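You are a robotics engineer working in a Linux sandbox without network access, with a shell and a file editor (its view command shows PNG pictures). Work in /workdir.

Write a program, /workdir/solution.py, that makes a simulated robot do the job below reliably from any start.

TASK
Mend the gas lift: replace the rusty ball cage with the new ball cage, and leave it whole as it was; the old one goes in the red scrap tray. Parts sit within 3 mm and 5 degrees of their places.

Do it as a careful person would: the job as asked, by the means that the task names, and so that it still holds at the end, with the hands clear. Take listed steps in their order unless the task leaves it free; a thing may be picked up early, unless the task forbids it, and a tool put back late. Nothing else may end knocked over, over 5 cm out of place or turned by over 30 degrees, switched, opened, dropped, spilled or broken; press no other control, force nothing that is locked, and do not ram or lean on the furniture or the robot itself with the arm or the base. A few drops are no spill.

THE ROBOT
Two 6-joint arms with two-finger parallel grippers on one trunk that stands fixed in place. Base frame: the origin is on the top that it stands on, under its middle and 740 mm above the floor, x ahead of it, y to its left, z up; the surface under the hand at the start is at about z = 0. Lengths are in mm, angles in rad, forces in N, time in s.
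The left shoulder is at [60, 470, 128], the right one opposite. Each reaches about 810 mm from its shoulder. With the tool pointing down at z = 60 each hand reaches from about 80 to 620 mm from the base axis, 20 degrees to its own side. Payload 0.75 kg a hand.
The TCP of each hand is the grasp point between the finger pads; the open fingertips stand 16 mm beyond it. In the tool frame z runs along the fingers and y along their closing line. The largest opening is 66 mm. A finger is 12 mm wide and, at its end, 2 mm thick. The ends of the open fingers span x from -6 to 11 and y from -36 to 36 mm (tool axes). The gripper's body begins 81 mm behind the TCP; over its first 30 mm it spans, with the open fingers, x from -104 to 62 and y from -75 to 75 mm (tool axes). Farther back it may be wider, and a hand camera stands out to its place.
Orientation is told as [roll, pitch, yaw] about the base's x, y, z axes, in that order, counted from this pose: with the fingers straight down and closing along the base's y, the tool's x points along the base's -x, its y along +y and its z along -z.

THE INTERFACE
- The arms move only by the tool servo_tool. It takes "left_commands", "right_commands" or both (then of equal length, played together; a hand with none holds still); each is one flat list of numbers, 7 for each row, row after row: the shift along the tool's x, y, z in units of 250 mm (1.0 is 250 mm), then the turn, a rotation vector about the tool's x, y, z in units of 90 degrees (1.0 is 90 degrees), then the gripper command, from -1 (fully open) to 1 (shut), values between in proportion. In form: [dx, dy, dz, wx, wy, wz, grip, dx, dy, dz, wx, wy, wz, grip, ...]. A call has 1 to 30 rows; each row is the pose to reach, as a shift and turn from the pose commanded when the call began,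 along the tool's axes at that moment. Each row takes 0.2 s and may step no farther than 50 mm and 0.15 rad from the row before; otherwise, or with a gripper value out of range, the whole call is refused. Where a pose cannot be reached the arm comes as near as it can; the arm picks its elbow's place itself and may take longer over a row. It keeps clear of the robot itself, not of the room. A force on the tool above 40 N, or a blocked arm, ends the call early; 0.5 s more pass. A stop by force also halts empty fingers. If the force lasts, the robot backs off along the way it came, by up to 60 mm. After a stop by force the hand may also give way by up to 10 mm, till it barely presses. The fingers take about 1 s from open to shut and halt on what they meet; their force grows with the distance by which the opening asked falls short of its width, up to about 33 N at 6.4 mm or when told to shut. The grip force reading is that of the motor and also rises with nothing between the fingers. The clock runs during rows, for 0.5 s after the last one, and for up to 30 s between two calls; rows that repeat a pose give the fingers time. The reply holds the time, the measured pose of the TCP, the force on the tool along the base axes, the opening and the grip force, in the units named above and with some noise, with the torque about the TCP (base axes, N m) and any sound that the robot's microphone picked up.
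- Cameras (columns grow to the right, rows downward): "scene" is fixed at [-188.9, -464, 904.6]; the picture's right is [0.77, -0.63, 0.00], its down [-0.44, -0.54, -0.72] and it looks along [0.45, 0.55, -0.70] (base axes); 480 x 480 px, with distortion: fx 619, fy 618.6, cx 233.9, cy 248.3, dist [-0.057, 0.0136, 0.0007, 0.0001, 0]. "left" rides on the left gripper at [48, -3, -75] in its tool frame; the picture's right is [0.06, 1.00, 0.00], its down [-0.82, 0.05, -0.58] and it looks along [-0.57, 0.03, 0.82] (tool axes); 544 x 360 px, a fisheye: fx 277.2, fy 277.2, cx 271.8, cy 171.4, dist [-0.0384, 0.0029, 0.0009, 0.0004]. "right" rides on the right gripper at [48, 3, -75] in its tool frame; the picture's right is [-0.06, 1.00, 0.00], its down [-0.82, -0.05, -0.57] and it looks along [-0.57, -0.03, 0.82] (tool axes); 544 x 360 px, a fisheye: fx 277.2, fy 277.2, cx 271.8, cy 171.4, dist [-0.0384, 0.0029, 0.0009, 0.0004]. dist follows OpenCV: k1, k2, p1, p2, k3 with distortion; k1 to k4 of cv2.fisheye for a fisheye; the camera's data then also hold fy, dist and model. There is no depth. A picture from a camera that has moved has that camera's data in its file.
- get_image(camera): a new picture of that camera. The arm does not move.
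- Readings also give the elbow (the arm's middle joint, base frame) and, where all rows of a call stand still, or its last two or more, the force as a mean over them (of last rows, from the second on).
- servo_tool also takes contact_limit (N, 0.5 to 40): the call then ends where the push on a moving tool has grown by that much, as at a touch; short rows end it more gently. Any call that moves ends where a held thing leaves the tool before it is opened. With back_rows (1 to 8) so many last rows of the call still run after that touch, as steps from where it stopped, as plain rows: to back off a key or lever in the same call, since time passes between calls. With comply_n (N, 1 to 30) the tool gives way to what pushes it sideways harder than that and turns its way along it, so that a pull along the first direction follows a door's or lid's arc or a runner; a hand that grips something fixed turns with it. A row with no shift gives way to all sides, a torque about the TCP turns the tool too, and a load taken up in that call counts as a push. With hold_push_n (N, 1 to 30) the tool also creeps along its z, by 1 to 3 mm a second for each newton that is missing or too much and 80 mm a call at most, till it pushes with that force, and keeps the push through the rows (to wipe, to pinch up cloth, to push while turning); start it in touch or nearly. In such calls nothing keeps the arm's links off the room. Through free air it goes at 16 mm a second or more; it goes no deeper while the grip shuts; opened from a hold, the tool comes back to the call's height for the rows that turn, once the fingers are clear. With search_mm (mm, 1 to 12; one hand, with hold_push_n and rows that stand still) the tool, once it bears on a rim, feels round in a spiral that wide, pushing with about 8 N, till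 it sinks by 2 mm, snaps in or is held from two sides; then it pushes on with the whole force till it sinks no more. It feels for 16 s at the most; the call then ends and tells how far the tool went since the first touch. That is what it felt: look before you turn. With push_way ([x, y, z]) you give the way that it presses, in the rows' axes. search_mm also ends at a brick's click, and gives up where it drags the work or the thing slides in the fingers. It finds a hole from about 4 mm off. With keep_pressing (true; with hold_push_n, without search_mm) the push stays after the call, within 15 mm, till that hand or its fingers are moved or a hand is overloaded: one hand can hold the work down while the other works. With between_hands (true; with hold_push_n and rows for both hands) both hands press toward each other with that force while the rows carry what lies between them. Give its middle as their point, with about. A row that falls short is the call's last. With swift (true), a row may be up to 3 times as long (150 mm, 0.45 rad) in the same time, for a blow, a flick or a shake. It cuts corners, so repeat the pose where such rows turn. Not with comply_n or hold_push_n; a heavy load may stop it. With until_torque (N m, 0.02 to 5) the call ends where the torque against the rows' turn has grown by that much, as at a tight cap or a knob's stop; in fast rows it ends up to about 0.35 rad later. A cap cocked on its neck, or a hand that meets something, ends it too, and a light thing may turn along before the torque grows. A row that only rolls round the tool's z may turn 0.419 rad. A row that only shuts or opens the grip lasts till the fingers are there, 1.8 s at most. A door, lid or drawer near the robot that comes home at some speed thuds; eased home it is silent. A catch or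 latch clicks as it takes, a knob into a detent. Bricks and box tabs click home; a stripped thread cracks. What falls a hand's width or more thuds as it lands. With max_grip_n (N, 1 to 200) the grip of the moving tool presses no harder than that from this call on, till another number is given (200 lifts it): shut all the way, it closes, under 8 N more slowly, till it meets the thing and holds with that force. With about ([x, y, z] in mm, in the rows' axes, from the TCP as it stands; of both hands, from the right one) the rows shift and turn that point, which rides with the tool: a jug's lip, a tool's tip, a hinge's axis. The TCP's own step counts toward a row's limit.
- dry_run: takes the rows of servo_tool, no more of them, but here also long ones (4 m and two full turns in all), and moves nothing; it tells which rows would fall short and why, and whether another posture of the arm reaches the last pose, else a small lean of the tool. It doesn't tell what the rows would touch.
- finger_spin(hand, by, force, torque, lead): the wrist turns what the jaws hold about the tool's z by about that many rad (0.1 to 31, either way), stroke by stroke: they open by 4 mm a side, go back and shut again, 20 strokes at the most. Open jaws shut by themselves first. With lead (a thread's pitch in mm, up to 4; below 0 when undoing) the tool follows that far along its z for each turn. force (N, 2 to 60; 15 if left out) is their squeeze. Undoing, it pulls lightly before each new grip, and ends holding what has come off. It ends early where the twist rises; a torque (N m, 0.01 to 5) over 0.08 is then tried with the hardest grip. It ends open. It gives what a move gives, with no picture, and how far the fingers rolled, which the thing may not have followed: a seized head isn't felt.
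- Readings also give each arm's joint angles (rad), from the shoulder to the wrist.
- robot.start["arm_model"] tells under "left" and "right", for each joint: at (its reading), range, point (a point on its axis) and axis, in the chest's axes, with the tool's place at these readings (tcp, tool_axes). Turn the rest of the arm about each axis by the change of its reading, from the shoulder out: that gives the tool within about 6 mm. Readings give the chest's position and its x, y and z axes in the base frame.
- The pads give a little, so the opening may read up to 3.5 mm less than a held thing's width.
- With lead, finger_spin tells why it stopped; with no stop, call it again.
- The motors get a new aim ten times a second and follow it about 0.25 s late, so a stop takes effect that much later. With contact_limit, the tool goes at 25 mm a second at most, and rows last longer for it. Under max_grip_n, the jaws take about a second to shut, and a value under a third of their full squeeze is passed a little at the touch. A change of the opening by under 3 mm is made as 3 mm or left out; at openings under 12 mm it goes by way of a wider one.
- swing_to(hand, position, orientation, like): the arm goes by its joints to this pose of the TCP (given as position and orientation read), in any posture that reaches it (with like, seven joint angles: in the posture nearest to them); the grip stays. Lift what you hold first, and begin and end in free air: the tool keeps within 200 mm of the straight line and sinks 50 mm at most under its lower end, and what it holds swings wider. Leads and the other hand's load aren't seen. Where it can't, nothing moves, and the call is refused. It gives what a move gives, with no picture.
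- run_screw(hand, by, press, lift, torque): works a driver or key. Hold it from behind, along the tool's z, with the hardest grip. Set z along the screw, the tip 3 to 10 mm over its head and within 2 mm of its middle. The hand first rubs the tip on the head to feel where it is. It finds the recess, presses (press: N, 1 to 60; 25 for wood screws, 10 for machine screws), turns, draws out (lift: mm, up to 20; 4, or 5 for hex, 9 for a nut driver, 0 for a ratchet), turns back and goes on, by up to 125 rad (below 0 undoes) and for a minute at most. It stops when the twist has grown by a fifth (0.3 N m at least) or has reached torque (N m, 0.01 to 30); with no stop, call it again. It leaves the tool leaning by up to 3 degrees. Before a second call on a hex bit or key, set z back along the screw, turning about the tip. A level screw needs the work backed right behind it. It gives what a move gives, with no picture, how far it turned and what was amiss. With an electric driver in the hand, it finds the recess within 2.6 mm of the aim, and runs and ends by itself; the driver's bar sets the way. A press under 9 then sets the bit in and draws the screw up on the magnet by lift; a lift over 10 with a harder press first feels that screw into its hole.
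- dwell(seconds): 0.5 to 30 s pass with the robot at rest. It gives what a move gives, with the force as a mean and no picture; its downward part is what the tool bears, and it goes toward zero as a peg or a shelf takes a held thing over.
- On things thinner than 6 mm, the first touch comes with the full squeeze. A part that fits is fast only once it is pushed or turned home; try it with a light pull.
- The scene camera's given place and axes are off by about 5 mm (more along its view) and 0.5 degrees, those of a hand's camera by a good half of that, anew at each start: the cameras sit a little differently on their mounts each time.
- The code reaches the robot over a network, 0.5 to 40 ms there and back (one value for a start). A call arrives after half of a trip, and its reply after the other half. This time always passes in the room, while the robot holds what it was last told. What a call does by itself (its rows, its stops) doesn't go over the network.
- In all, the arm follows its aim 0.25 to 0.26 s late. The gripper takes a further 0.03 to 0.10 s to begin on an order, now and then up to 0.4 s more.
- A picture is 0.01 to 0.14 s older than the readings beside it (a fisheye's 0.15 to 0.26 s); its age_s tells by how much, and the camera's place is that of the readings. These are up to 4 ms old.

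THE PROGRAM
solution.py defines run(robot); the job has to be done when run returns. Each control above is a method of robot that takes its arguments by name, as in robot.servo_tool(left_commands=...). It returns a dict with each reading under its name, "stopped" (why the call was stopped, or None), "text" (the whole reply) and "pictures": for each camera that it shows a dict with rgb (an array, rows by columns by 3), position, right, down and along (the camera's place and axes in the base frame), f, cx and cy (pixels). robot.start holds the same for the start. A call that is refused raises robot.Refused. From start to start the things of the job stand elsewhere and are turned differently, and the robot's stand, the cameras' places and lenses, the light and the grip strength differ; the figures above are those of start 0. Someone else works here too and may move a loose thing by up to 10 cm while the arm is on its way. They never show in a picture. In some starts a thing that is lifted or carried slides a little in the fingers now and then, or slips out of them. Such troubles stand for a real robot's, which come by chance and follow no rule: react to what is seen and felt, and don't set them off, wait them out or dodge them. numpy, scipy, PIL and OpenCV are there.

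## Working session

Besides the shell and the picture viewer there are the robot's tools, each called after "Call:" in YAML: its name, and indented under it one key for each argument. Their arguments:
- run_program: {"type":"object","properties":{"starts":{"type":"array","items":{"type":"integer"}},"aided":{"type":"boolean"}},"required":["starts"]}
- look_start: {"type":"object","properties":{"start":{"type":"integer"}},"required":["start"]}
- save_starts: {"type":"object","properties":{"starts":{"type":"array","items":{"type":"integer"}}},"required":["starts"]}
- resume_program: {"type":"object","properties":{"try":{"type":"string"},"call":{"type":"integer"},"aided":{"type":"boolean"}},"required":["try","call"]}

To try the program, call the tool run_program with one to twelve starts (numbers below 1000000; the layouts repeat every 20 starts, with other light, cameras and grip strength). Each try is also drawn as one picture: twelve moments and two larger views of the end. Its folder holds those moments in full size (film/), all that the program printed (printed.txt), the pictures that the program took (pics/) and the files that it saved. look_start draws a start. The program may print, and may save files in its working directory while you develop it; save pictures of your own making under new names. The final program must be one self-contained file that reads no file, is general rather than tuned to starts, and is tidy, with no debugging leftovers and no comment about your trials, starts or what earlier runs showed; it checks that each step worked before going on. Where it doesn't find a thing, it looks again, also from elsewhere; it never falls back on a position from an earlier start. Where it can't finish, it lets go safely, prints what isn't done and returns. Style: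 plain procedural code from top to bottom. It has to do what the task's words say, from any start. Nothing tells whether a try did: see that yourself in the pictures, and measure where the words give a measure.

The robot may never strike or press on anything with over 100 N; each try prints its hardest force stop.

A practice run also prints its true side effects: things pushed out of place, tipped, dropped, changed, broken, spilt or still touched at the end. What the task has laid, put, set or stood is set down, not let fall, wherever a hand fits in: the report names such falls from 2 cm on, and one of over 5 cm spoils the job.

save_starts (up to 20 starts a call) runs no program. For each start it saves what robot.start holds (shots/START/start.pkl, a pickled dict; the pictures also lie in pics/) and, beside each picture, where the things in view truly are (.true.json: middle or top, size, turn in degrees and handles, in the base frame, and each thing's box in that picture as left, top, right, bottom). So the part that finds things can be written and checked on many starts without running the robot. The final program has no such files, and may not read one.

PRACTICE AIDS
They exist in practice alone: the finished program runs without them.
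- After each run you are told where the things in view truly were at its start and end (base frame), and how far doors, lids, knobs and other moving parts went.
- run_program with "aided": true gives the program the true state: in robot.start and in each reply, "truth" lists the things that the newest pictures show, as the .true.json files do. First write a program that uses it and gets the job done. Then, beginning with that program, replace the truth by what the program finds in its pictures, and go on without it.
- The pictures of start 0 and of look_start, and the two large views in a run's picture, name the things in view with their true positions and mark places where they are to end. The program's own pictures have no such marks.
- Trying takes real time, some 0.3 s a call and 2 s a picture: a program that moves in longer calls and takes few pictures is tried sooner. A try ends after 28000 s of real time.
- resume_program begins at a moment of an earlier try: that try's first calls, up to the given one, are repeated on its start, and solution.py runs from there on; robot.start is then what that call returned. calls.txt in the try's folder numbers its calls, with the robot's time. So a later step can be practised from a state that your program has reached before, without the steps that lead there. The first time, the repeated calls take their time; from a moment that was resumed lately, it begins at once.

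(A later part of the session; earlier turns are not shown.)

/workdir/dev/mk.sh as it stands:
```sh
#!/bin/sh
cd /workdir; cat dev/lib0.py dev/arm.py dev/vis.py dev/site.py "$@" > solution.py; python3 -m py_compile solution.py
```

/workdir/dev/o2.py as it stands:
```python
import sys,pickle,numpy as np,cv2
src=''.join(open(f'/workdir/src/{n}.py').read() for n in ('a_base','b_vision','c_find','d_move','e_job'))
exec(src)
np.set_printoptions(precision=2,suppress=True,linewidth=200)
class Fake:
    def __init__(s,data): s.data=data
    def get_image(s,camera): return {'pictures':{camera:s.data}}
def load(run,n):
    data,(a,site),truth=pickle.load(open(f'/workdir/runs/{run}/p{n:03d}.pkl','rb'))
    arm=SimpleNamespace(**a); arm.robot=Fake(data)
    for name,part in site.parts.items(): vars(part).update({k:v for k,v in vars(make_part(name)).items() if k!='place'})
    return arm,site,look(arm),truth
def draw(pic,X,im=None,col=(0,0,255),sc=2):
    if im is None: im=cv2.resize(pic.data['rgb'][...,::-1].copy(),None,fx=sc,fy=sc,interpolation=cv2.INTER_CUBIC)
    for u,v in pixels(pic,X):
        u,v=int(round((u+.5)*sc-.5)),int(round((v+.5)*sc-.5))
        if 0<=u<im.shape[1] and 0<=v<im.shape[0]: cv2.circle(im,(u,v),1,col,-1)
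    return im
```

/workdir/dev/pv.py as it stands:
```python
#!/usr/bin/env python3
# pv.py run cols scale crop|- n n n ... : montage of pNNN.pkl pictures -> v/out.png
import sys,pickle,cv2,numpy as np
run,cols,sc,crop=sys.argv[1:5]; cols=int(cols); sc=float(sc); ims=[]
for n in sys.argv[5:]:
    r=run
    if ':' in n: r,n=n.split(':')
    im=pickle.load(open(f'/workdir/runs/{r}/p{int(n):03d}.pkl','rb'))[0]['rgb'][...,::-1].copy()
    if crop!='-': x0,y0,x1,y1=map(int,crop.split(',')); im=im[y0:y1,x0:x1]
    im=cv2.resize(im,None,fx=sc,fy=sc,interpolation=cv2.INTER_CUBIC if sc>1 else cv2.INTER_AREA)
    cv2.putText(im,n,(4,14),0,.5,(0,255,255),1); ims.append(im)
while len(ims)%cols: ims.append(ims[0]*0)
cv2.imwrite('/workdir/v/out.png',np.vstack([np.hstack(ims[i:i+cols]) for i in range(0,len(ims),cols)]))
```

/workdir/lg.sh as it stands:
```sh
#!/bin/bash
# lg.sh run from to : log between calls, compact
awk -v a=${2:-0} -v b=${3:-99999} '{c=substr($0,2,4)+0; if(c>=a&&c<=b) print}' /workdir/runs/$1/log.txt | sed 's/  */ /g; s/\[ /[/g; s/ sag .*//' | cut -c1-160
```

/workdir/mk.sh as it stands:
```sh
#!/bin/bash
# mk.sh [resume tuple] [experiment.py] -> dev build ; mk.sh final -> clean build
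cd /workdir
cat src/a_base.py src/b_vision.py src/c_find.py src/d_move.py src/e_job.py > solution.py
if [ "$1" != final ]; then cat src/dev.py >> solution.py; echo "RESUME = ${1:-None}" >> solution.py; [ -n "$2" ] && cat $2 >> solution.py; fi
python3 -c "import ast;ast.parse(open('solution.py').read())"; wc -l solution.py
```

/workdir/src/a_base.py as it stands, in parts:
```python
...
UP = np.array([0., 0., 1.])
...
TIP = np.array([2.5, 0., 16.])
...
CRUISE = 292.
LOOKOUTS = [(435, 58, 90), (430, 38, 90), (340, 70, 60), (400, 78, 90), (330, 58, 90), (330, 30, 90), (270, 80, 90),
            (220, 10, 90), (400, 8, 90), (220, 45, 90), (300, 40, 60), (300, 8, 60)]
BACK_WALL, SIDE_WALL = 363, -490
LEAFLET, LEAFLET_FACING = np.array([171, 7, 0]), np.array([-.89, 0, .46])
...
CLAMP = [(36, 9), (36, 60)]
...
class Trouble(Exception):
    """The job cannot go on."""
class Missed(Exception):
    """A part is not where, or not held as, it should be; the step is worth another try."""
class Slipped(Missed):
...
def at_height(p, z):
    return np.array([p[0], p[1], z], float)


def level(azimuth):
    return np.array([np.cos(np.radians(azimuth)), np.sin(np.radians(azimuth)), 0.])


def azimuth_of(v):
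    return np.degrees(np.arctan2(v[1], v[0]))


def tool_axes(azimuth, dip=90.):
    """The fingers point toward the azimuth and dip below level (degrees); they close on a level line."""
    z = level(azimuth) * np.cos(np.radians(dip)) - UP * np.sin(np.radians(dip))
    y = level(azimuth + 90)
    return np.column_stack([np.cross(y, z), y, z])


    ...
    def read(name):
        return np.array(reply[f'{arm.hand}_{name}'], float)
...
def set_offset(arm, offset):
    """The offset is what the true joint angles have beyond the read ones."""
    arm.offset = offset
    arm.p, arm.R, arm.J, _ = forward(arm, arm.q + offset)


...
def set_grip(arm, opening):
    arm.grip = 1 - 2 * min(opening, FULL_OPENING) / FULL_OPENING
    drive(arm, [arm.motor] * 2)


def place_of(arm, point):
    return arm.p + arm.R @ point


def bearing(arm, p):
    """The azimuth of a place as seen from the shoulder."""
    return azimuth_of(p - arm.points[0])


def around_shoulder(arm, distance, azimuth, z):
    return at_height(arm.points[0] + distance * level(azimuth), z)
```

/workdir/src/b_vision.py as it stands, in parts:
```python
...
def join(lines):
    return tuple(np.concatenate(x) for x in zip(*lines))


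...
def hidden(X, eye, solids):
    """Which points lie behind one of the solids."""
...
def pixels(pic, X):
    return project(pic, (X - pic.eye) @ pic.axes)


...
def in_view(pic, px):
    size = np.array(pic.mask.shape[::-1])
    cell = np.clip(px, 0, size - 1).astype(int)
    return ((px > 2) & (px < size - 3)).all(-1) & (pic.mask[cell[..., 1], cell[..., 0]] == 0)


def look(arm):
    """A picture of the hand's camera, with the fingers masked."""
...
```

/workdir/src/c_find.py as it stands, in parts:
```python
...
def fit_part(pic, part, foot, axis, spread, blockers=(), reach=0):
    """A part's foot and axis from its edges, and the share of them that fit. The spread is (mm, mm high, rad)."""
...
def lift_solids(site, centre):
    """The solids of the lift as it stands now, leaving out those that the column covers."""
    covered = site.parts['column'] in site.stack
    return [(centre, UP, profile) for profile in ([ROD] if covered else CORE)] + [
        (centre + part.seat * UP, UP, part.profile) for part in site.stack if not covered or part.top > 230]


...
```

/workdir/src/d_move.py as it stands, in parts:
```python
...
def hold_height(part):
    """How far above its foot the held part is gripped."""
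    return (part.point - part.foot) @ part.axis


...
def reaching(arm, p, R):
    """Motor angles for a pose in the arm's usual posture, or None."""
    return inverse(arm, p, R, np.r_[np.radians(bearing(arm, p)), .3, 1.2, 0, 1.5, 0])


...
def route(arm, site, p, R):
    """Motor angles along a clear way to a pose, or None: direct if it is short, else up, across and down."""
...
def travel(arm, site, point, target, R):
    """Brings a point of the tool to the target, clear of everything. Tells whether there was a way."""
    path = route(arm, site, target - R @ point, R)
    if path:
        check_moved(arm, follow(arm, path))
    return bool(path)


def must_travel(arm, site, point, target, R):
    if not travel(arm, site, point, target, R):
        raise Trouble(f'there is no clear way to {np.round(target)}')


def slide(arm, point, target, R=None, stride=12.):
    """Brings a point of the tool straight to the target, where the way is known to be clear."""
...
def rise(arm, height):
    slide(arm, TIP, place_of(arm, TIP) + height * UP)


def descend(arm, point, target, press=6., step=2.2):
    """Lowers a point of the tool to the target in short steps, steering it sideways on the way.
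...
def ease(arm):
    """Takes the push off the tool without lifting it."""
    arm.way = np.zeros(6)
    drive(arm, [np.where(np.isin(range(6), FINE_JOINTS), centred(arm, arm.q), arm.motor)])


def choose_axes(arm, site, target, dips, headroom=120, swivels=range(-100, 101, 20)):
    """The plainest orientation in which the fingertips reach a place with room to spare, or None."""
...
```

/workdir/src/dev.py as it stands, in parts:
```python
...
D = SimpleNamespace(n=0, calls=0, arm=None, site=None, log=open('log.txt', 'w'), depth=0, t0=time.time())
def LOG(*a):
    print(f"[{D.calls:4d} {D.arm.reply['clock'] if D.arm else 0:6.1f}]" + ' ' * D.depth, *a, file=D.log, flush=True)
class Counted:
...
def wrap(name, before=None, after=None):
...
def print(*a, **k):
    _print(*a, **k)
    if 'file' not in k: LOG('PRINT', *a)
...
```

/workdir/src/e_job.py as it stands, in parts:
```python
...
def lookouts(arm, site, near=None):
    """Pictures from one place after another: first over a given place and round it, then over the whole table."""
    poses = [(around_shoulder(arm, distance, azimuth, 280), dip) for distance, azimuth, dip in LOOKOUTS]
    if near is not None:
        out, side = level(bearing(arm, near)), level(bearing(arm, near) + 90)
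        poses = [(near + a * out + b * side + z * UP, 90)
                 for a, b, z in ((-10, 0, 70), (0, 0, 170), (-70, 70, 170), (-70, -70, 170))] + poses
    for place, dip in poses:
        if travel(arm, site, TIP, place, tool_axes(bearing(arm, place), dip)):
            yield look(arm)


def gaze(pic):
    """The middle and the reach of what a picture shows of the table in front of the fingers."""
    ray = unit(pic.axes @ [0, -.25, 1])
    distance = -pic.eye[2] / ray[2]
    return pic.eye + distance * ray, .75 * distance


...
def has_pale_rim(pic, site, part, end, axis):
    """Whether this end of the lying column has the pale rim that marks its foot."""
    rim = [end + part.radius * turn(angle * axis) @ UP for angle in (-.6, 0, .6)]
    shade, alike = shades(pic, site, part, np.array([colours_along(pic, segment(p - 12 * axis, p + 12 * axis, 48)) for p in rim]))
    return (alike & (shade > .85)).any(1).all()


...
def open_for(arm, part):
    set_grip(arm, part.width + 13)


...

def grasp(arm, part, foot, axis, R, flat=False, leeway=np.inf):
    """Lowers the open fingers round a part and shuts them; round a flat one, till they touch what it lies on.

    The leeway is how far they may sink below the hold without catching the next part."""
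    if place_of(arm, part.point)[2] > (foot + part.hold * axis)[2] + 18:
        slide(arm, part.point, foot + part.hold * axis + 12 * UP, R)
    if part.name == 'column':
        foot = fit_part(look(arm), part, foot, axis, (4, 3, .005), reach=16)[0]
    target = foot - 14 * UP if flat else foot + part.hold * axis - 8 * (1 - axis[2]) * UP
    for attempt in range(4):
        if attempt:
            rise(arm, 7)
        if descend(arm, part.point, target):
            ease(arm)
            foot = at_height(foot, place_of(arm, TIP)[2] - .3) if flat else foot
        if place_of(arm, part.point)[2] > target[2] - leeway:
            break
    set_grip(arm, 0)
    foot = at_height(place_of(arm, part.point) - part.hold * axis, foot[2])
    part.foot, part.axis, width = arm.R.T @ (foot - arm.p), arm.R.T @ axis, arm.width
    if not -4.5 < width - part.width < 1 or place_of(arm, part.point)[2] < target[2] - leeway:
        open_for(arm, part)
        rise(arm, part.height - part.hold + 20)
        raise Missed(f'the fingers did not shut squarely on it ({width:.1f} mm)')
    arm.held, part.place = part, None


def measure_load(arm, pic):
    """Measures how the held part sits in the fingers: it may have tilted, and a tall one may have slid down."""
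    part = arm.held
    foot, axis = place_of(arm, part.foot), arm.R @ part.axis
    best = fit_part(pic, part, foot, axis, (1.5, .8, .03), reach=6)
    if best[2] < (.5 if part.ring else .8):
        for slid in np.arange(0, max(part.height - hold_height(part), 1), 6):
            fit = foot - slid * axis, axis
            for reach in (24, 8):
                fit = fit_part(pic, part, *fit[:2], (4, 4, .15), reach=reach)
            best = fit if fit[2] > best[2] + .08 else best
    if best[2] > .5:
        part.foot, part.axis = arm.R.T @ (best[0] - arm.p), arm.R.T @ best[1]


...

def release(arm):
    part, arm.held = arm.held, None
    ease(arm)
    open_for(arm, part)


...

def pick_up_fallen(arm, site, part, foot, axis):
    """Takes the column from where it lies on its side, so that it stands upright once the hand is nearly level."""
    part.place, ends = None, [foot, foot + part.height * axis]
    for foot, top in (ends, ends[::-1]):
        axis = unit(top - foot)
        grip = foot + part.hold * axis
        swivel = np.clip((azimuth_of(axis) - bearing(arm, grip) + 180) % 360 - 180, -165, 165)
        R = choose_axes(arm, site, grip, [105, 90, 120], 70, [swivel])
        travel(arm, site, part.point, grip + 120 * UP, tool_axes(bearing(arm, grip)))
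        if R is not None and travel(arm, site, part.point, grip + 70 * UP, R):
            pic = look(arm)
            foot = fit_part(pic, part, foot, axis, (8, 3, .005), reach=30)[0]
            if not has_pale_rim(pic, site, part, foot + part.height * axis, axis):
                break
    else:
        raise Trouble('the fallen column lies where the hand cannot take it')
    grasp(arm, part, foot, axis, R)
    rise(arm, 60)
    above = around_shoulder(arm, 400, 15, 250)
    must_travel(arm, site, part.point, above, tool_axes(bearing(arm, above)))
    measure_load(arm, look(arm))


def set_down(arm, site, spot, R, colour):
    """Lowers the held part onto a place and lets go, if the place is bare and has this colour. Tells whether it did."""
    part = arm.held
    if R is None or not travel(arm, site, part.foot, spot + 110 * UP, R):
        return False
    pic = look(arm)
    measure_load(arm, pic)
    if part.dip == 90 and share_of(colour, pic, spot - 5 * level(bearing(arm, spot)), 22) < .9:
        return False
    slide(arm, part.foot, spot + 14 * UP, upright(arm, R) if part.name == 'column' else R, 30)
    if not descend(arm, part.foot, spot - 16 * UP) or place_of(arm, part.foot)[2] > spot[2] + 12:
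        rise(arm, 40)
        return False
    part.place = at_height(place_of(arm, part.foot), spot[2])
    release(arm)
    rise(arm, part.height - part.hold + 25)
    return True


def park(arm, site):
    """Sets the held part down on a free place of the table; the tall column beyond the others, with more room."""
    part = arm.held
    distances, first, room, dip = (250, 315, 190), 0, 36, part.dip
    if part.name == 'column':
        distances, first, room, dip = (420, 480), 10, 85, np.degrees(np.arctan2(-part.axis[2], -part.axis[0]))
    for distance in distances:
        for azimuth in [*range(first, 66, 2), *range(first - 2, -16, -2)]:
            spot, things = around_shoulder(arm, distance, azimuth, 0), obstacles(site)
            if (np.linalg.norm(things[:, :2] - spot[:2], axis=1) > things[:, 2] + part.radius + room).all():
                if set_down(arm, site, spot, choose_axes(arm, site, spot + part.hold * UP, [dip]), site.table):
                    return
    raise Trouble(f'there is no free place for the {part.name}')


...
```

```bash
cd /workdir && ./lg.sh 039_start115 163 | grep -v "fit_part column 0.[0-6]" | cut -c1-140 | head -60; python3 dev/pv.py 039_start115 4 0.65 - 25 26 27 28 29 30 31 32 33 34 35 36
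```

```text
[163 202.0] look p023 tip [363.0 -355.9 189.2] w 62.5 
[163 202.0] identify column [435.9 -382.5 9.0] [-0.9 0.3 0.0]
[164 204.2] travel True [337.4 -346.1 129.0] miss [2.9 -1.3 1.0] [0.1 -0.2 -0.5]
[165 210.8] travel True [337.4 -346.1 79.0] miss [0.5 -1.0 -0.3] [-0.0 -0.2 -0.3]
[166 210.8] look p024 tip [339.1 -347.5 73.9] w 62.5 
[166 210.8] pale rim False 203.0
[167 213.0] slide [328.9 -345.6 30.7] miss [-0.9 -1.0 -1.9] F [3.2 2.1 -0.7]
[168 213.0] look p025 tip [329.2 -347.1 24.0] w 62.5 
[168 213.0] fit_part column 0.89 [428.8 -383.0 22.1] d [1.5 -0.9 3.4] tilt [-53.6 20.1]
[168 213.0] descend [328.0 -346.6 28.8] to [330.4 -346.6 14.1] () F [3.2 2.1 -0.7]
[169 213.8] nudge [1.7 0.0 -2.1] -> [329.9 -347.0 27.3] F [4.0 4.7 -0.2] w 62.5
[170 214.5] nudge [0.4 0.3 -2.1] -> [329.7 -346.6 24.7] F [5.0 4.0 -0.1] w 62.5
[171 215.2] nudge [0.4 -0.0 -2.1] -> [331.0 -346.0 23.4] F [4.5 3.8 0.3] w 62.5
[172 216.0] nudge [-0.4 -0.4 -2.1] -> [330.9 -346.5 21.2] F [4.9 3.2 0.2] w 62.5
[173 216.7] nudge [-0.4 -0.0 -2.1] -> [330.1 -346.5 19.2] F [5.0 3.7 0.5] w 62.5
[174 217.4] nudge [0.2 -0.1 -2.1] -> [330.0 -347.0 16.7] F [5.0 3.3 0.7] w 62.5
[175 218.2] nudge [0.2 0.3 -2.2] -> [329.8 -347.5 13.8] F [5.9 3.4 0.0] w 62.5
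[175 218.2] descended False miss [-0.6 -0.9 -0.3]
[176 219.8] grip 0 -> 47.0 tip [331.5 -348.0 8.9] F [3.5 2.5 -0.6]
[176 219.8] GRASPED column w 47.0 tip-foot [-97.3 34.2 -5.0]
[177 222.1] slide [331.5 -348.0 68.9] miss [-2.6 -1.3 -2.8] F [-0.7 0.1 -8.0]
[179 229.4] travel True [446.4 -366.4 250.0] miss [-0.9 0.3 0.7] [0.5 0.2 0.3]
[180 229.4] look p026 tip [445.4 -366.0 245.7] w 45.5 [('outer', [434.0, -376.0, 238.0], 22), ('colum', [316.0, -472.0, 18.0], 0)]
[180 229.4] load column [105.7 -1.1 32.1] [-55.0 0.2]
[181 234.1] PRINT column: it slipped out of the fingers; trying again
[182 235.2] grip 63 -> 62.9 tip [486.4 -396.2 217.9] F [2.8 -0.6 0.4]
[183 239.2] travel True [464.5 -400.8 229.5] miss [-0.3 -1.2 4.3] [-0.0 -0.5 -0.0]
[184 239.2] look p027 tip [464.1 -401.9 233.8] w 62.9 
[184 239.2] identify column None None
[185 242.2] travel True [474.3 -399.1 329.5] miss [-1.6 2.3 5.4] [0.0 -0.7 -0.3]
[186 242.2] look p028 tip [472.7 -396.8 334.9] w 62.9 
[186 242.2] identify column None None
[187 245.5] travel True [393.5 -341.9 329.5] miss [2.3 1.5 -3.1] [-0.2 0.1 -0.0]
[188 245.5] look p029 tip [395.9 -340.4 326.4] w 62.9 
[188 245.5] identify column None None
[189 248.9] travel True [417.1 -479.9 329.5] miss [0.6 -1.8 -0.0] [0.1 0.1 0.0]
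[190 248.9] look p030 tip [417.7 -481.7 329.5] w 62.9 
[190 248.9] identify column None None
[191 254.1] travel True [290.5 -101.0 280.0] miss [-0.2 1.0 -1.0] [-0.8 -0.9 0.1]
[192 254.1] look p031 tip [290.3 -100.0 279.0] w 62.9 
[192 254.1] identify column None None
[193 257.8] travel True [398.8 -205.2 280.0] miss [-0.5 -2.1 -0.8] [-0.4 -0.1 -0.0]
[194 257.8] look p032 tip [398.3 -207.3 279.2] w 62.9 
[194 257.8] identify column None None
[194 257.8] travel False [176.3 -150.4 280.0] miss [222.0 -56.9 -0.8] [-25.0 17.7 -31.4]
[195 262.1] travel True [143.2 -78.6 280.0] miss [-1.6 -0.4 -4.9] [-0.7 -0.7 -0.1]
[196 262.1] look p033 tip [141.6 -79.1 275.1] w 62.9 
[196 262.1] identify column None None
[197 265.5] travel True [234.9 -190.0 280.0] miss [0.7 -0.9 -4.0] [-0.4 -0.4 -0.3]
[198 265.5] look p034 tip [235.5 -190.9 276.0] w 62.9 
[198 265.5] identify column None None
[199 269.1] travel True [345.8 -304.9 280.0] miss [-1.9 -1.0 -0.8] [0.0 0.0 -0.4]
[200 269.1] look p035 tip [343.9 -305.9 279.2] w 62.9 
[200 269.1] identify column None None
[201 273.4] travel True [106.9 -204.0 280.0] miss [-0.4 0.1 -3.9] [-0.7 -0.5 -0.3]
[202 273.4] look p036 tip [106.5 -203.9 276.1] w 62.9 
[202 273.4] identify column None None
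[202 273.4] travel False [276.7 -431.7 280.0] miss [-170.2 227.8 -3.9] [-0.9 0.0 69.7]
[203 278.9] travel True [456.1 -414.2 280.0] miss [2.0 -5.0 2.2] [0.7 -0.1 -0.4]
[204 278.9] look p037 tip [458.1 -419.3 282.2] w 62.9 
```

View /workdir/v/out.png

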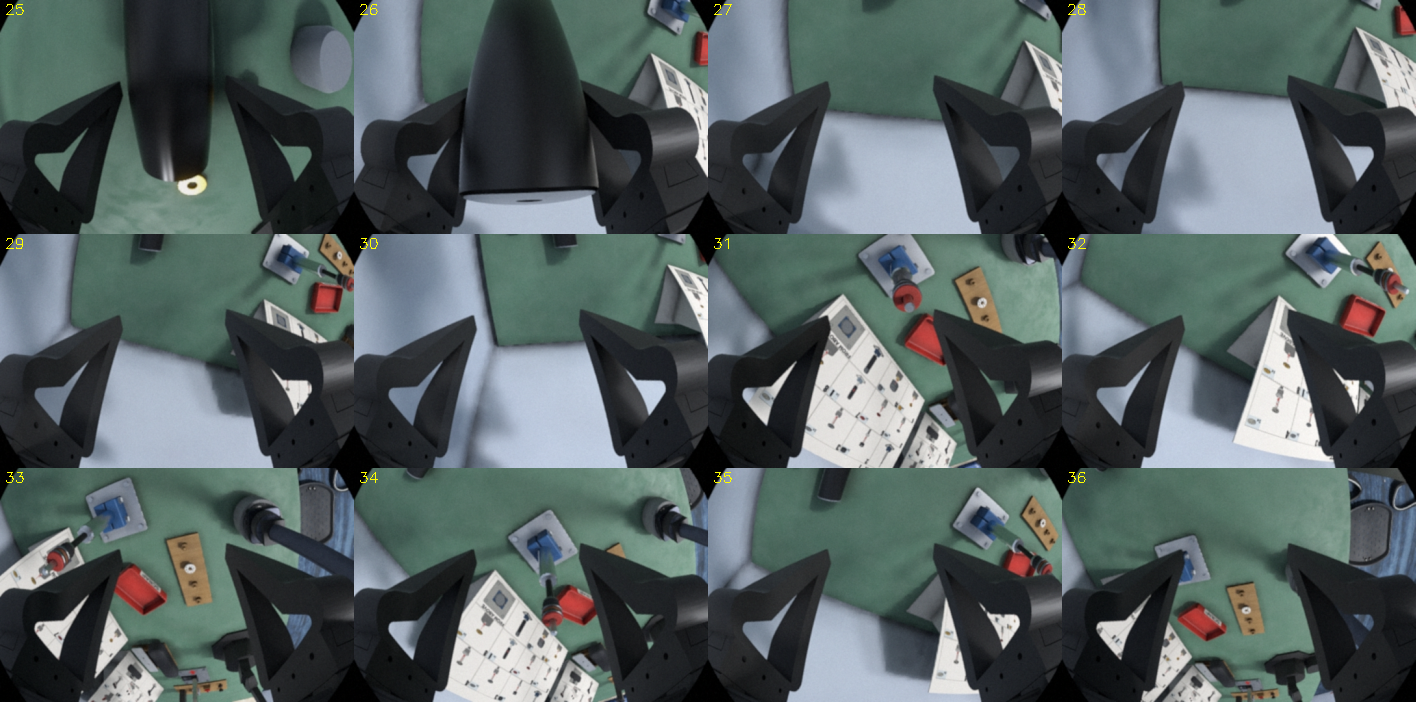

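```bash
cd /workdir && cat > /tmp/t20.py <<'E'
exec(open('/workdir/dev/o2.py').read())
import sys
arm,site,pic,truth=load('039_start115',36)
site.parts['column'].place=None
if len(sys.argv)>1: LOOKOUTS=eval(sys.argv[1])
xs,ys=np.meshgrid(np.arange(0,660,20),np.arange(-660,300,20),indexing='ij'); X=np.stack([xs,ys,0*xs],-1).astype(float)
for centre in ([287,-87],[287,-157],[217,-87],[358,-157]):
    site.centre=np.r_[centre,0.]; cov=np.zeros(xs.shape,int); q0=arm.q; ok=[]
    for d,az,dip in LOOKOUTS:
        place=around_shoulder(arm,d,az,280); R=tool_axes(az,dip)
        path=route(arm,site,place-R@TIP,R)
        ok.append(bool(path))
        if not path: continue
        arm.q=path[-1]; set_offset(arm,arm.offset); p=look(arm)
        mid,reach=gaze(p)
        px=pixels(p,X); v=in_view(p,px)&(px[...,1]>10)&(np.abs(X-mid)[...,:2].max(-1)<reach)&(np.linalg.norm(X-p.eye,axis=-1)<480)&~hidden(X.reshape(-1,3),p.eye,lift_solids(site,site.centre)+[(site.centre,UP,CLAMP)]).reshape(xs.shape)
        cov+=v
    print(centre,[LOOKOUTS[i] for i,o in enumerate(ok) if not o])
    if centre==[287,-87]:
        for i in range(len(xs)-1,-1,-2): print(f'{xs[i,0]:4d}',''.join('.123456789'[min(c,9)] for c in cov[i,::-1]))
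        print('y from',ys[0,-1],'to',ys[0,0])
    arm.q=q0; set_offset(arm,arm.offset)
for d in (200,220,250,280):
  for z in (200,240,280):
    print(d,z,[ (dip,None if (q:=reaching(arm,around_shoulder(arm,d,10,z)-tool_axes(10,dip)@TIP,tool_axes(10,dip))) is None else np.degrees(q[[1,2,4]]).round().tolist()) for dip in (90,105,120)])
E
python3 /tmp/t20.py
```

```text
[287, -87] [(340, 70, 60), (220, 10, 90), (220, 45, 90), (300, 40, 60)]
 640 .....................1111...1221111111111.......
 600 .................111111111..1333333222221..1111.
 560 ...............111112233332334443334432222222111
 520 .............12111123444455554444444433332222222
 480 ...........1112221133445666666654444433333322222
 440 .........111111133334556665554443332222222211111
 400 ........11111134433455666654332222111111111.....
 360 .......111122334444577766333333311111...........
 320 .......11222322211.2566433333321................
 280 ........111444442...4543333311..................
 240 .......1111243445555443332211...................
 200 ......1112222444555443222111....................
 160 ......122222334445443222111.....................
 120 ......112222444443332221111.....................
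  80 ......11122244443333221111......................
  40 ...........123333332211111......................
   0 ..........1111122232111111......................
y from 280 to -660
[287, -157] []
[217, -87] [(340, 70, 60), (220, 10, 90), (220, 45, 90), (300, 40, 60)]
[358, -157] []
200 200 [(90, [-29.0, 120.0, 88.0]), (105, [-19.0, 113.0, 99.0]), (120, [-8.0, 107.0, 109.0])]
200 240 [(90, [-29.0, 112.0, 95.0]), (105, [-19.0, 105.0, 106.0]), (120, [-9.0, 100.0, 117.0])]
200 280 [(90, [-28.0, 103.0, 103.0]), (105, [-18.0, 97.0, 114.0]), (120, None)]
220 200 [(90, [-26.0, 117.0, 87.0]), (105, [-15.0, 109.0, 98.0]), (120, [-5.0, 103.0, 109.0])]
220 240 [(90, [-25.0, 109.0, 94.0]), (105, [-15.0, 102.0, 106.0]), (120, [-5.0, 96.0, 117.0])]
220 280 [(90, [-24.0, 100.0, 102.0]), (105, [-14.0, 93.0, 114.0]), (120, None)]
250 200 [(90, [-20.0, 112.0, 85.0]), (105, [-9.0, 104.0, 98.0]), (120, [1.0, 97.0, 110.0])]
250 240 [(90, [-20.0, 105.0, 93.0]), (105, [-9.0, 96.0, 106.0]), (120, [0.0, 90.0, 118.0])]
250 280 [(90, [-18.0, 96.0, 101.0]), (105, [-8.0, 88.0, 114.0]), (120, None)]
280 200 [(90, [-14.0, 107.0, 85.0]), (105, [-4.0, 98.0, 99.0]), (120, [7.0, 90.0, 112.0])]
280 240 [(90, [-14.0, 100.0, 92.0]), (105, [-4.0, 90.0, 106.0]), (120, [6.0, 83.0, 119.0])]
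280 280 [(90, [-13.0, 91.0, 100.0]), (105, [-3.0, 82.0, 114.0]), (120, None)]
```

```bash
cd /workdir && python3 /tmp/t20.py "[(435, 58, 90), (430, 38, 90), (340, 70, 60), (400, 78, 90), (330, 58, 90), (330, 30, 90), (330, 80, 105), (300, 50, 105), (260, 20, 105), (260, -15, 105), (400, -5, 105), (400, 8, 90), (330, 30, 60)]" | head -23
```

```text
[287, -87] [(340, 70, 60), (260, -15, 105), (400, -5, 105)]
 640 .....................1111...1221111111111.......
 600 .................111111111..2444333111111..1111.
 560 ...............111112234443334554445542211111111
 520 .............12111124555566665555555544221111111
 480 ...........1112221255667887777755554432222211111
 440 .........111111135556667887665565554432222212211
 400 ........111111356556778778764444443333311221111.
 360 .......11112234666677887744555443333322211111111
 320 .......11222332211.25775444455442222222111111111
 280 ........111556642...5765555533322222211111111111
 240 .......11123544455576655544333222211111111111111
 200 ......111333344455545444433332221111............
 160 ......1233333344454544443333221.................
 120 ......1133334444544433433322....................
  80 ......112333444544443322222.....................
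  40 .........112233344433222221.....................
   0 ..........11111222232222111.....................
y from 280 to -660
[287, -157] [(260, -15, 105), (400, -5, 105)]
[217, -87] [(340, 70, 60), (260, -15, 105), (400, -5, 105)]
[358, -157] [(260, -15, 105), (400, -5, 105)]
200 200 [(90, [-29.0, 120.0, 88.0]), (105, [-19.0, 113.0, 99.0]), (120, [-8.0, 107.0, 109.0])]
```

```bash
cd /workdir && python3 /tmp/t20.py "[(435, 58, 90), (430, 38, 90), (340, 70, 60), (400, 78, 90), (330, 58, 90), (330, 30, 90), (330, 80, 105), (300, 50, 105), (260, 25, 105), (220, 5, 105), (400, 8, 90), (330, 30, 60)]" | head -22 | grep -v "^ [3-6]"
python3 - <<'E'
s=open('/workdir/src/a_base.py').read()
old=s[s.index('LOOKOUTS = '):s.index('BACK_WALL, SIDE')]
s=s.replace(old,"""LOOKOUTS = [(435, 58, 90), (430, 38, 90), (340, 70, 60), (400, 78, 90), (330, 58, 90), (330, 30, 90), (330, 80, 105),
            (300, 50, 105), (260, 25, 105), (220, 5, 105), (400, 8, 90), (330, 30, 60)]
""")
open('/workdir/src/a_base.py','w').write(s)
s=open('/workdir/src/e_job.py').read()
old=s[s.index("        poses = [(near + a * out"):s.index("    for place, dip in poses:")]
s=s.replace(old,"""        high = at_height(near, max(near[2] + 70, 170))
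        poses = [(near - 10 * out + 70 * UP, 90), (high, 105)] + [(high - 70 * out + b * side, 105) for b in (70, -70)] + poses
""")
old=s[s.index('def pick_up_fallen('):s.index('def set_down(')]
new='''def pick_up_fallen(arm, site, part, foot, axis):
    """Takes the column by its middle from where it lies, so that it stands upright once the hand is nearly level."""
    half, part.place = part.height / 2, None
    middle = foot + half * axis
    for axis in (axis, -axis):
        swivel = np.clip((azimuth_of(axis) - bearing(arm, middle) + 180) % 360 - 180, -165, 165)
        R = choose_axes(arm, site, middle, [105, 90, 120], 70, [swivel])
        travel(arm, site, part.point, middle + 120 * UP, tool_axes(bearing(arm, middle)))
        if R is not None and travel(arm, site, part.point, middle + 70 * UP, R):
            pic = look(arm)
            foot = fit_part(pic, part, middle - half * axis, axis, (8, 3, .005), reach=30)[0]
            if not has_pale_rim(pic, site, part, foot + part.height * axis, axis):
                break
    else:
        raise Trouble('the fallen column lies where the hand cannot take it')
    grasp(arm, part, foot, axis, R)
    rise(arm, 60)
    above = around_shoulder(arm, 400, 15, 250)
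    must_travel(arm, site, part.point, above, tool_axes(bearing(arm, above)))
    measure_load(arm, look(arm))


'''
s=s.replace(old,new)
old=s[s.index('def grasp('):s.index('def measure_load(')]
new='''def grasp(arm, part, foot, axis, R, flat=False, leeway=np.inf):
    """Lowers the open fingers round a part and shuts them; round a flat one, till they touch what it lies on.

    The leeway is how far they may sink below the hold without catching the next part."""
    hold = part.hold * UP if axis[2] else part.height / 2 * axis
    if place_of(arm, part.point)[2] > (foot + hold)[2] + 18:
        slide(arm, part.point, foot + hold + 12 * UP, R)
    if part.name == 'column':
        foot = fit_part(look(arm), part, foot, axis, (4, 3, .005), reach=16)[0]
    target = foot - 14 * UP if flat else foot + hold
    for attempt in range(4):
        if attempt:
            rise(arm, 7)
        if descend(arm, part.point, target):
            ease(arm)
            foot = at_height(foot, place_of(arm, TIP)[2] - .3) if flat else foot
        if place_of(arm, part.point)[2] > target[2] - leeway:
            break
    set_grip(arm, 0)
    foot = at_height(place_of(arm, part.point) - hold, foot[2])
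    part.foot, part.axis, width = arm.R.T @ (foot - arm.p), arm.R.T @ axis, arm.width
    if not -4.5 < width - part.width < 1 or place_of(arm, part.point)[2] < target[2] - leeway:
        open_for(arm, part)
        rise(arm, part.height - part.hold + 20)
        raise Missed(f'the fingers did not shut squarely on it ({width:.1f} mm)')
    arm.held, part.place = part, None


'''
s=s.replace(old,new)
s=s.replace("choose_axes(arm, site, spot + part.hold * UP, [dip]), site.table)","choose_axes(arm, site, spot + hold_height(part) * UP, [dip]), site.table)")
s=s.replace("""    release(arm)
    rise(arm, part.height - part.hold + 25)
""","""    release(arm)
    rise(arm, part.height - hold_height(part) + 25)
""")
open('/workdir/src/e_job.py','w').write(s)
E
./mk.sh "('035_start115',140,3,5)"
```

```text
[287, -87] [(340, 70, 60)]
 280 ........111556642...4655555644433333322222222221
 240 .......11123544455576656655444333322222222221111
 200 ......111333344455555445544443332222111111111111
 160 ......1233333344454654454444332111.........11111
 120 ......1133334444544444433333....................
  80 ......112333444544443333322.....................
  40 .........112233344433222221.....................
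   0 ..........11111222232222111.....................
y from 280 to -660
[287, -157] []
[217, -87] [(340, 70, 60)]
[358, -157] []
1311 solution.py
```

Call:
resume_program:
  try: "035_start115"
  call: 140
  aided: true

```text
start 115: the program ran to its end; ended at 261 s after 74 calls; force stops 0; side effects: none; picture: runs/040_start115/film.png
truly, at the start (base frame, mm): new ball cage middle [167.0, 83.0, 22.0], turned -90.0 degrees; outer column middle [287.0, -87.0, 153.0], turned -90.0 degrees; column end cap middle [287.0, -86.0, 243.0], turned -90.0 degrees; red scrap tray top [310.0, 119.0, 4.0], turned -66.0 degrees; arm pad middle [342.0, 449.0, 37.0], turned -90.0 degrees; pad plate middle [420.0, 449.0, 21.0], turned -90.0 degrees; armrest leaflet middle [566.0, 604.0, 133.0], turned -90.0 degrees; armrest column middle [367.0, 835.0, 105.0], turned -90.0 degrees
truly, at the end (base frame, mm): rubber bumper middle [287.0, -87.0, 206.0], turned -89.0 degrees; bearing race middle [287.0, -87.0, 214.0], turned -89.0 degrees; new ball cage middle [167.0, 83.0, 22.0], turned -90.0 degrees; bearing race middle [287.0, -87.0, 224.0], turned -89.0 degrees; fibre washer middle [236.0, -287.0, 2.0], turned -98.0 degrees; outer column middle [483.0, -400.0, 80.0], turned 40.0 degrees; brass washer middle [243.0, -327.0, 2.0], turned 176.0 degrees; retaining clip middle [307.0, -395.0, 5.0], turned -138.0 degrees; column end cap middle [316.0, -472.0, 18.0], turned -150.0 degrees; rusty ball cage middle [287.0, -87.0, 219.0], turned -89.0 degrees; red scrap tray top [310.0, 119.0, 4.0], turned -66.0 degrees; arm pad middle [342.0, 449.0, 37.0], turned -90.0 degrees; pad plate middle [420.0, 449.0, 21.0], turned -90.0 degrees; armrest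 leaflet middle [566.0, 604.0, 133.0], turned -90.0 degrees; scrap tray middle [310.0, 119.0, 14.0], turned -66.0 degrees; armrest column middle [367.0, 835.0, 105.0], turned -90.0 degrees
```

```bash
cd /workdir && cp -r src src_v8; ./lg.sh 040_start115 | grep -v -E "fit_part column 0.[0-6]|travel True" | cut -c1-140 | sed -n 1,62p | grep -v nudge; ./lg.sh 040_start115 | grep nudge | sed -n 6,20p
```

```text
[140 164.6] ===== column park real 0
[141 165.6] grip 63 -> 62.5 tip [465.4 -397.9 236.3] F [-3.7 -0.2 -3.5]
[143 166.9] look p014 tip [466.4 -398.4 230.7] w 62.5 
[143 166.9] identify column None None
[145 169.9] look p015 tip [474.7 -397.9 231.7] w 62.5 
[145 169.9] identify column None None
[147 172.7] look p016 tip [394.5 -338.9 224.9] w 62.5 
[147 172.7] identify column [430.7 -384.1 13.6] [-0.9 0.4 0.0]
[148 174.4] grip 63 -> 62.5 tip [394.3 -338.9 224.6] F [8.5 1.9 3.5]
[150 176.3] look p017 tip [357.7 -356.6 197.5] w 62.5 
[150 176.3] identify column [436.6 -383.4 8.4] [-0.9 0.3 0.0]
[154 185.7] look p018 tip [363.3 -357.7 74.9] w 62.5 
[154 185.7] pale rim False 172.0
[155 187.9] slide [352.7 -354.9 31.2] miss [0.4 -0.9 -0.2] F [4.3 2.3 0.1]
[156 187.9] look p019 tip [354.3 -356.4 26.2] w 62.5 
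[156 187.9] fit_part column 0.91 [427.9 -382.8 21.8] d [0.4 -0.1 2.6] tilt [-53.6 20.3]
[156 187.9] descend [353.1 -355.9 31.1] to [353.2 -355.0 21.8] () F [4.3 2.3 0.1]
[160 190.9] descended False miss [-0.7 -0.7 -0.1]
[161 192.2] grip 0 -> 48.8 tip [353.7 -356.2 16.5] F [3.5 1.9 -0.1]
[161 192.2] GRASPED column w 48.8 tip-foot [-75.1 26.8 2.1]
[162 194.6] slide [353.7 -356.2 76.5] miss [-2.3 -0.6 -2.4] F [-0.6 0.8 -4.9]
[165 202.1] look p020 tip [446.1 -366.2 245.5] w 48.8 [('outer', [452.0, -371.0, 252.0], 75), ('colum', [316.0, -472.0, 18.0], 0)]
[165 202.1] fit_part column 0.96 [370.0 -386.6 230.4] d [-1.6 -0.8 0.6] tilt [53.4 14.3]
[165 202.1] load column [81.2 0.3 31.5] [-55.2 -0.1]
[167 206.8] look p021 tip [476.6 -400.6 187.5] w 48.8 [('outer', [479.0, -399.0, 186.0], 1), ('colum', [316.0, -472.0, 18.0], 0)]
[167 206.8] fit_part column 1.00 [469.6 -396.7 107.5] d [-1.0 0.3 -0.1] tilt [0.9 -0.4]
[167 206.8] load column [81.6 0.0 30.6] [-55.3 0.0]
[168 208.8] slide [473.6 -397.0 14.0] miss [-1.0 -3.3 1.0] F [1.1 0.0 -2.0]
[168 208.8] descend [472.6 -400.3 15.0] to [473.6 -397.0 -16.0] () F [1.1 0.0 -2.0]
[178 216.4] descended True miss [1.9 0.5 19.3]
[179 217.1] ease tip [486.3 -404.8 82.9] F [-3.3 -0.8 3.6]
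[180 219.1] grip 63 -> 62.5 tip [486.2 -404.8 83.0] F [1.2 -0.8 0.4]
[181 222.1] slide [486.2 -404.8 186.0] miss [-0.3 -1.5 3.2] F [-2.5 -2.4 -2.9]
[181 222.1] ===== fibre washer park real 51
[182 223.4] grip 37 -> 36.6 tip [486.0 -406.2 189.5] F [-2.2 -1.9 -2.6]
[184 229.9] look p022 tip [276.9 -84.1 263.1] w 36.6 
[184 229.9] fit_lift 0.64 moves tip by [-0.0 -0.1 0.0] off [-0.1 -0.2 0.4 1.3 2.0 1.6] [275.9 -84.4]
[185 231.6] slide [275.9 -84.4 242.5] miss [1.3 1.3 -6.0] F [2.6 5.7 1.8]
[186 232.7] grip 14 -> 13.7 tip [277.6 -82.5 235.5] F [4.9 9.6 6.1]
[186 232.7] descend [277.6 -82.5 235.5] to [275.9 -84.4 220.5] (6.0,) F [4.9 9.6 6.1]
[192 237.3] descended True miss [-0.0 0.3 8.7]
[193 238.1] ease tip [275.6 -84.1 229.3] F [0.3 -1.6 -0.5]
[170 210.4] nudge [0.5 1.0 -2.2] -> [473.5 -396.5 10.7] F [-3.0 -1.8 -3.6] w 48.8
[171 211.1] nudge [0.1 -0.3 -2.2] -> [474.2 -396.9 9.0] F [-6.5 -3.4 -3.3] w 48.8
[172 211.8] nudge [-0.4 -0.0 -2.2] -> [474.1 -397.0 6.8] F [0.2 0.2 -2.2] w 48.8
[173 212.6] nudge [-0.4 0.0 -2.2] -> [473.8 -396.4 5.8] F [1.3 1.5 -1.4] w 48.8
[174 213.3] nudge [-0.1 -0.4 -2.3] -> [472.6 -396.9 3.6] F [-1.9 1.2 0.6] w 48.8
[175 214.0] nudge [0.7 -0.1 -2.3] -> [476.3 -397.6 4.0] F [-6.5 -2.1 1.8] w 48.8
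[176 214.8] nudge [-1.9 0.5 -2.3] -> [476.7 -397.1 3.7] F [2.6 2.4 4.5] w 48.8
[177 215.5] nudge [-2.2 0.1 -2.3] -> [476.0 -396.6 3.4] F [2.9 3.6 6.7] w 48.8
[178 216.4] nudge [-1.7 -0.3 -2.2] -> [475.5 -396.5 3.3] F [1.1 3.9 7.8] w 48.8
[187 233.5] nudge [-1.2 -1.3 -2.1] -> [276.0 -84.1 234.1] F [3.6 6.5 2.4] w 13.7
[188 234.3] nudge [-0.1 -0.2 -2.1] -> [275.4 -85.2 234.2] F [2.2 4.1 2.4] w 13.7
[189 235.0] nudge [0.3 0.6 -2.0] -> [276.2 -84.0 231.6] F [4.3 8.3 5.5] w 13.7
[190 235.7] nudge [-0.2 -0.3 -2.0] -> [275.9 -84.3 229.8] F [5.0 8.9 5.6] w 13.7
[191 236.6] nudge [-0.0 -0.1 -2.1] -> [275.9 -84.1 229.3] F [5.0 8.8 9.1] w 13.7
[192 237.3] nudge [-0.0 -0.2 -2.4] -> [275.8 -84.1 229.2] F [6.6 11.5 11.8] w 13.7
```

```bash
cd /workdir && cat > dev/drop.py <<'E'
_getattr = Counted.__getattr__
D.plan = None
def servo_tool(self, **k):
    call, arm = _getattr(self, 'servo_tool'), D.arm
    if D.plan is None:
        D.rng = np.random.default_rng(int(self.start['pictures']['right']['rgb'].sum()))
        names = ['cap', 'clip', 'brass washer', 'column', 'fibre washer', 'race', 'rusty cage', 'new cage']
        D.plan = {(n, 'scrap' if n == 'rusty cage' else 'put_on' if n == 'new cage' else D.rng.choice(['park', 'put_on']))
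                  for n in D.rng.choice(names, 3, replace=False, p=np.array([4, 2, 1, 3, 1, 1, 1, 1]) / 14)}
        LOG('PRINT plan', [(str(a), str(b)) for a, b in D.plan])
    rows = np.array(k['right_commands']).reshape(-1, 7)
    if arm and arm.held and (arm.held.name, D.deliver) in D.plan and len(rows) > 8 and np.linalg.norm((arm.R @ rows[-1, :3])[:2]) > .4:
        D.plan.remove((arm.held.name, D.deliver))
        n = D.rng.integers(2, len(rows) - 3)
        rows[n:, 6] = -1
        call(right_commands=rows[:n + 3].ravel().tolist())
        r = call(right_commands=[0, 0, 0, 0, 0, 0, 1.] * 2)
        LOG('PRINT DROP at', np.round(r['right_position']))
        r['stopped'] = 'dropped'
        return r
    return call(**k)
Counted.servo_tool = servo_tool
wrap('carry', before=lambda arm, site, part, deliver: setattr(D, 'deliver', deliver.__name__))
E
./mk.sh None dev/drop.py
```

```text
1334 solution.py
```

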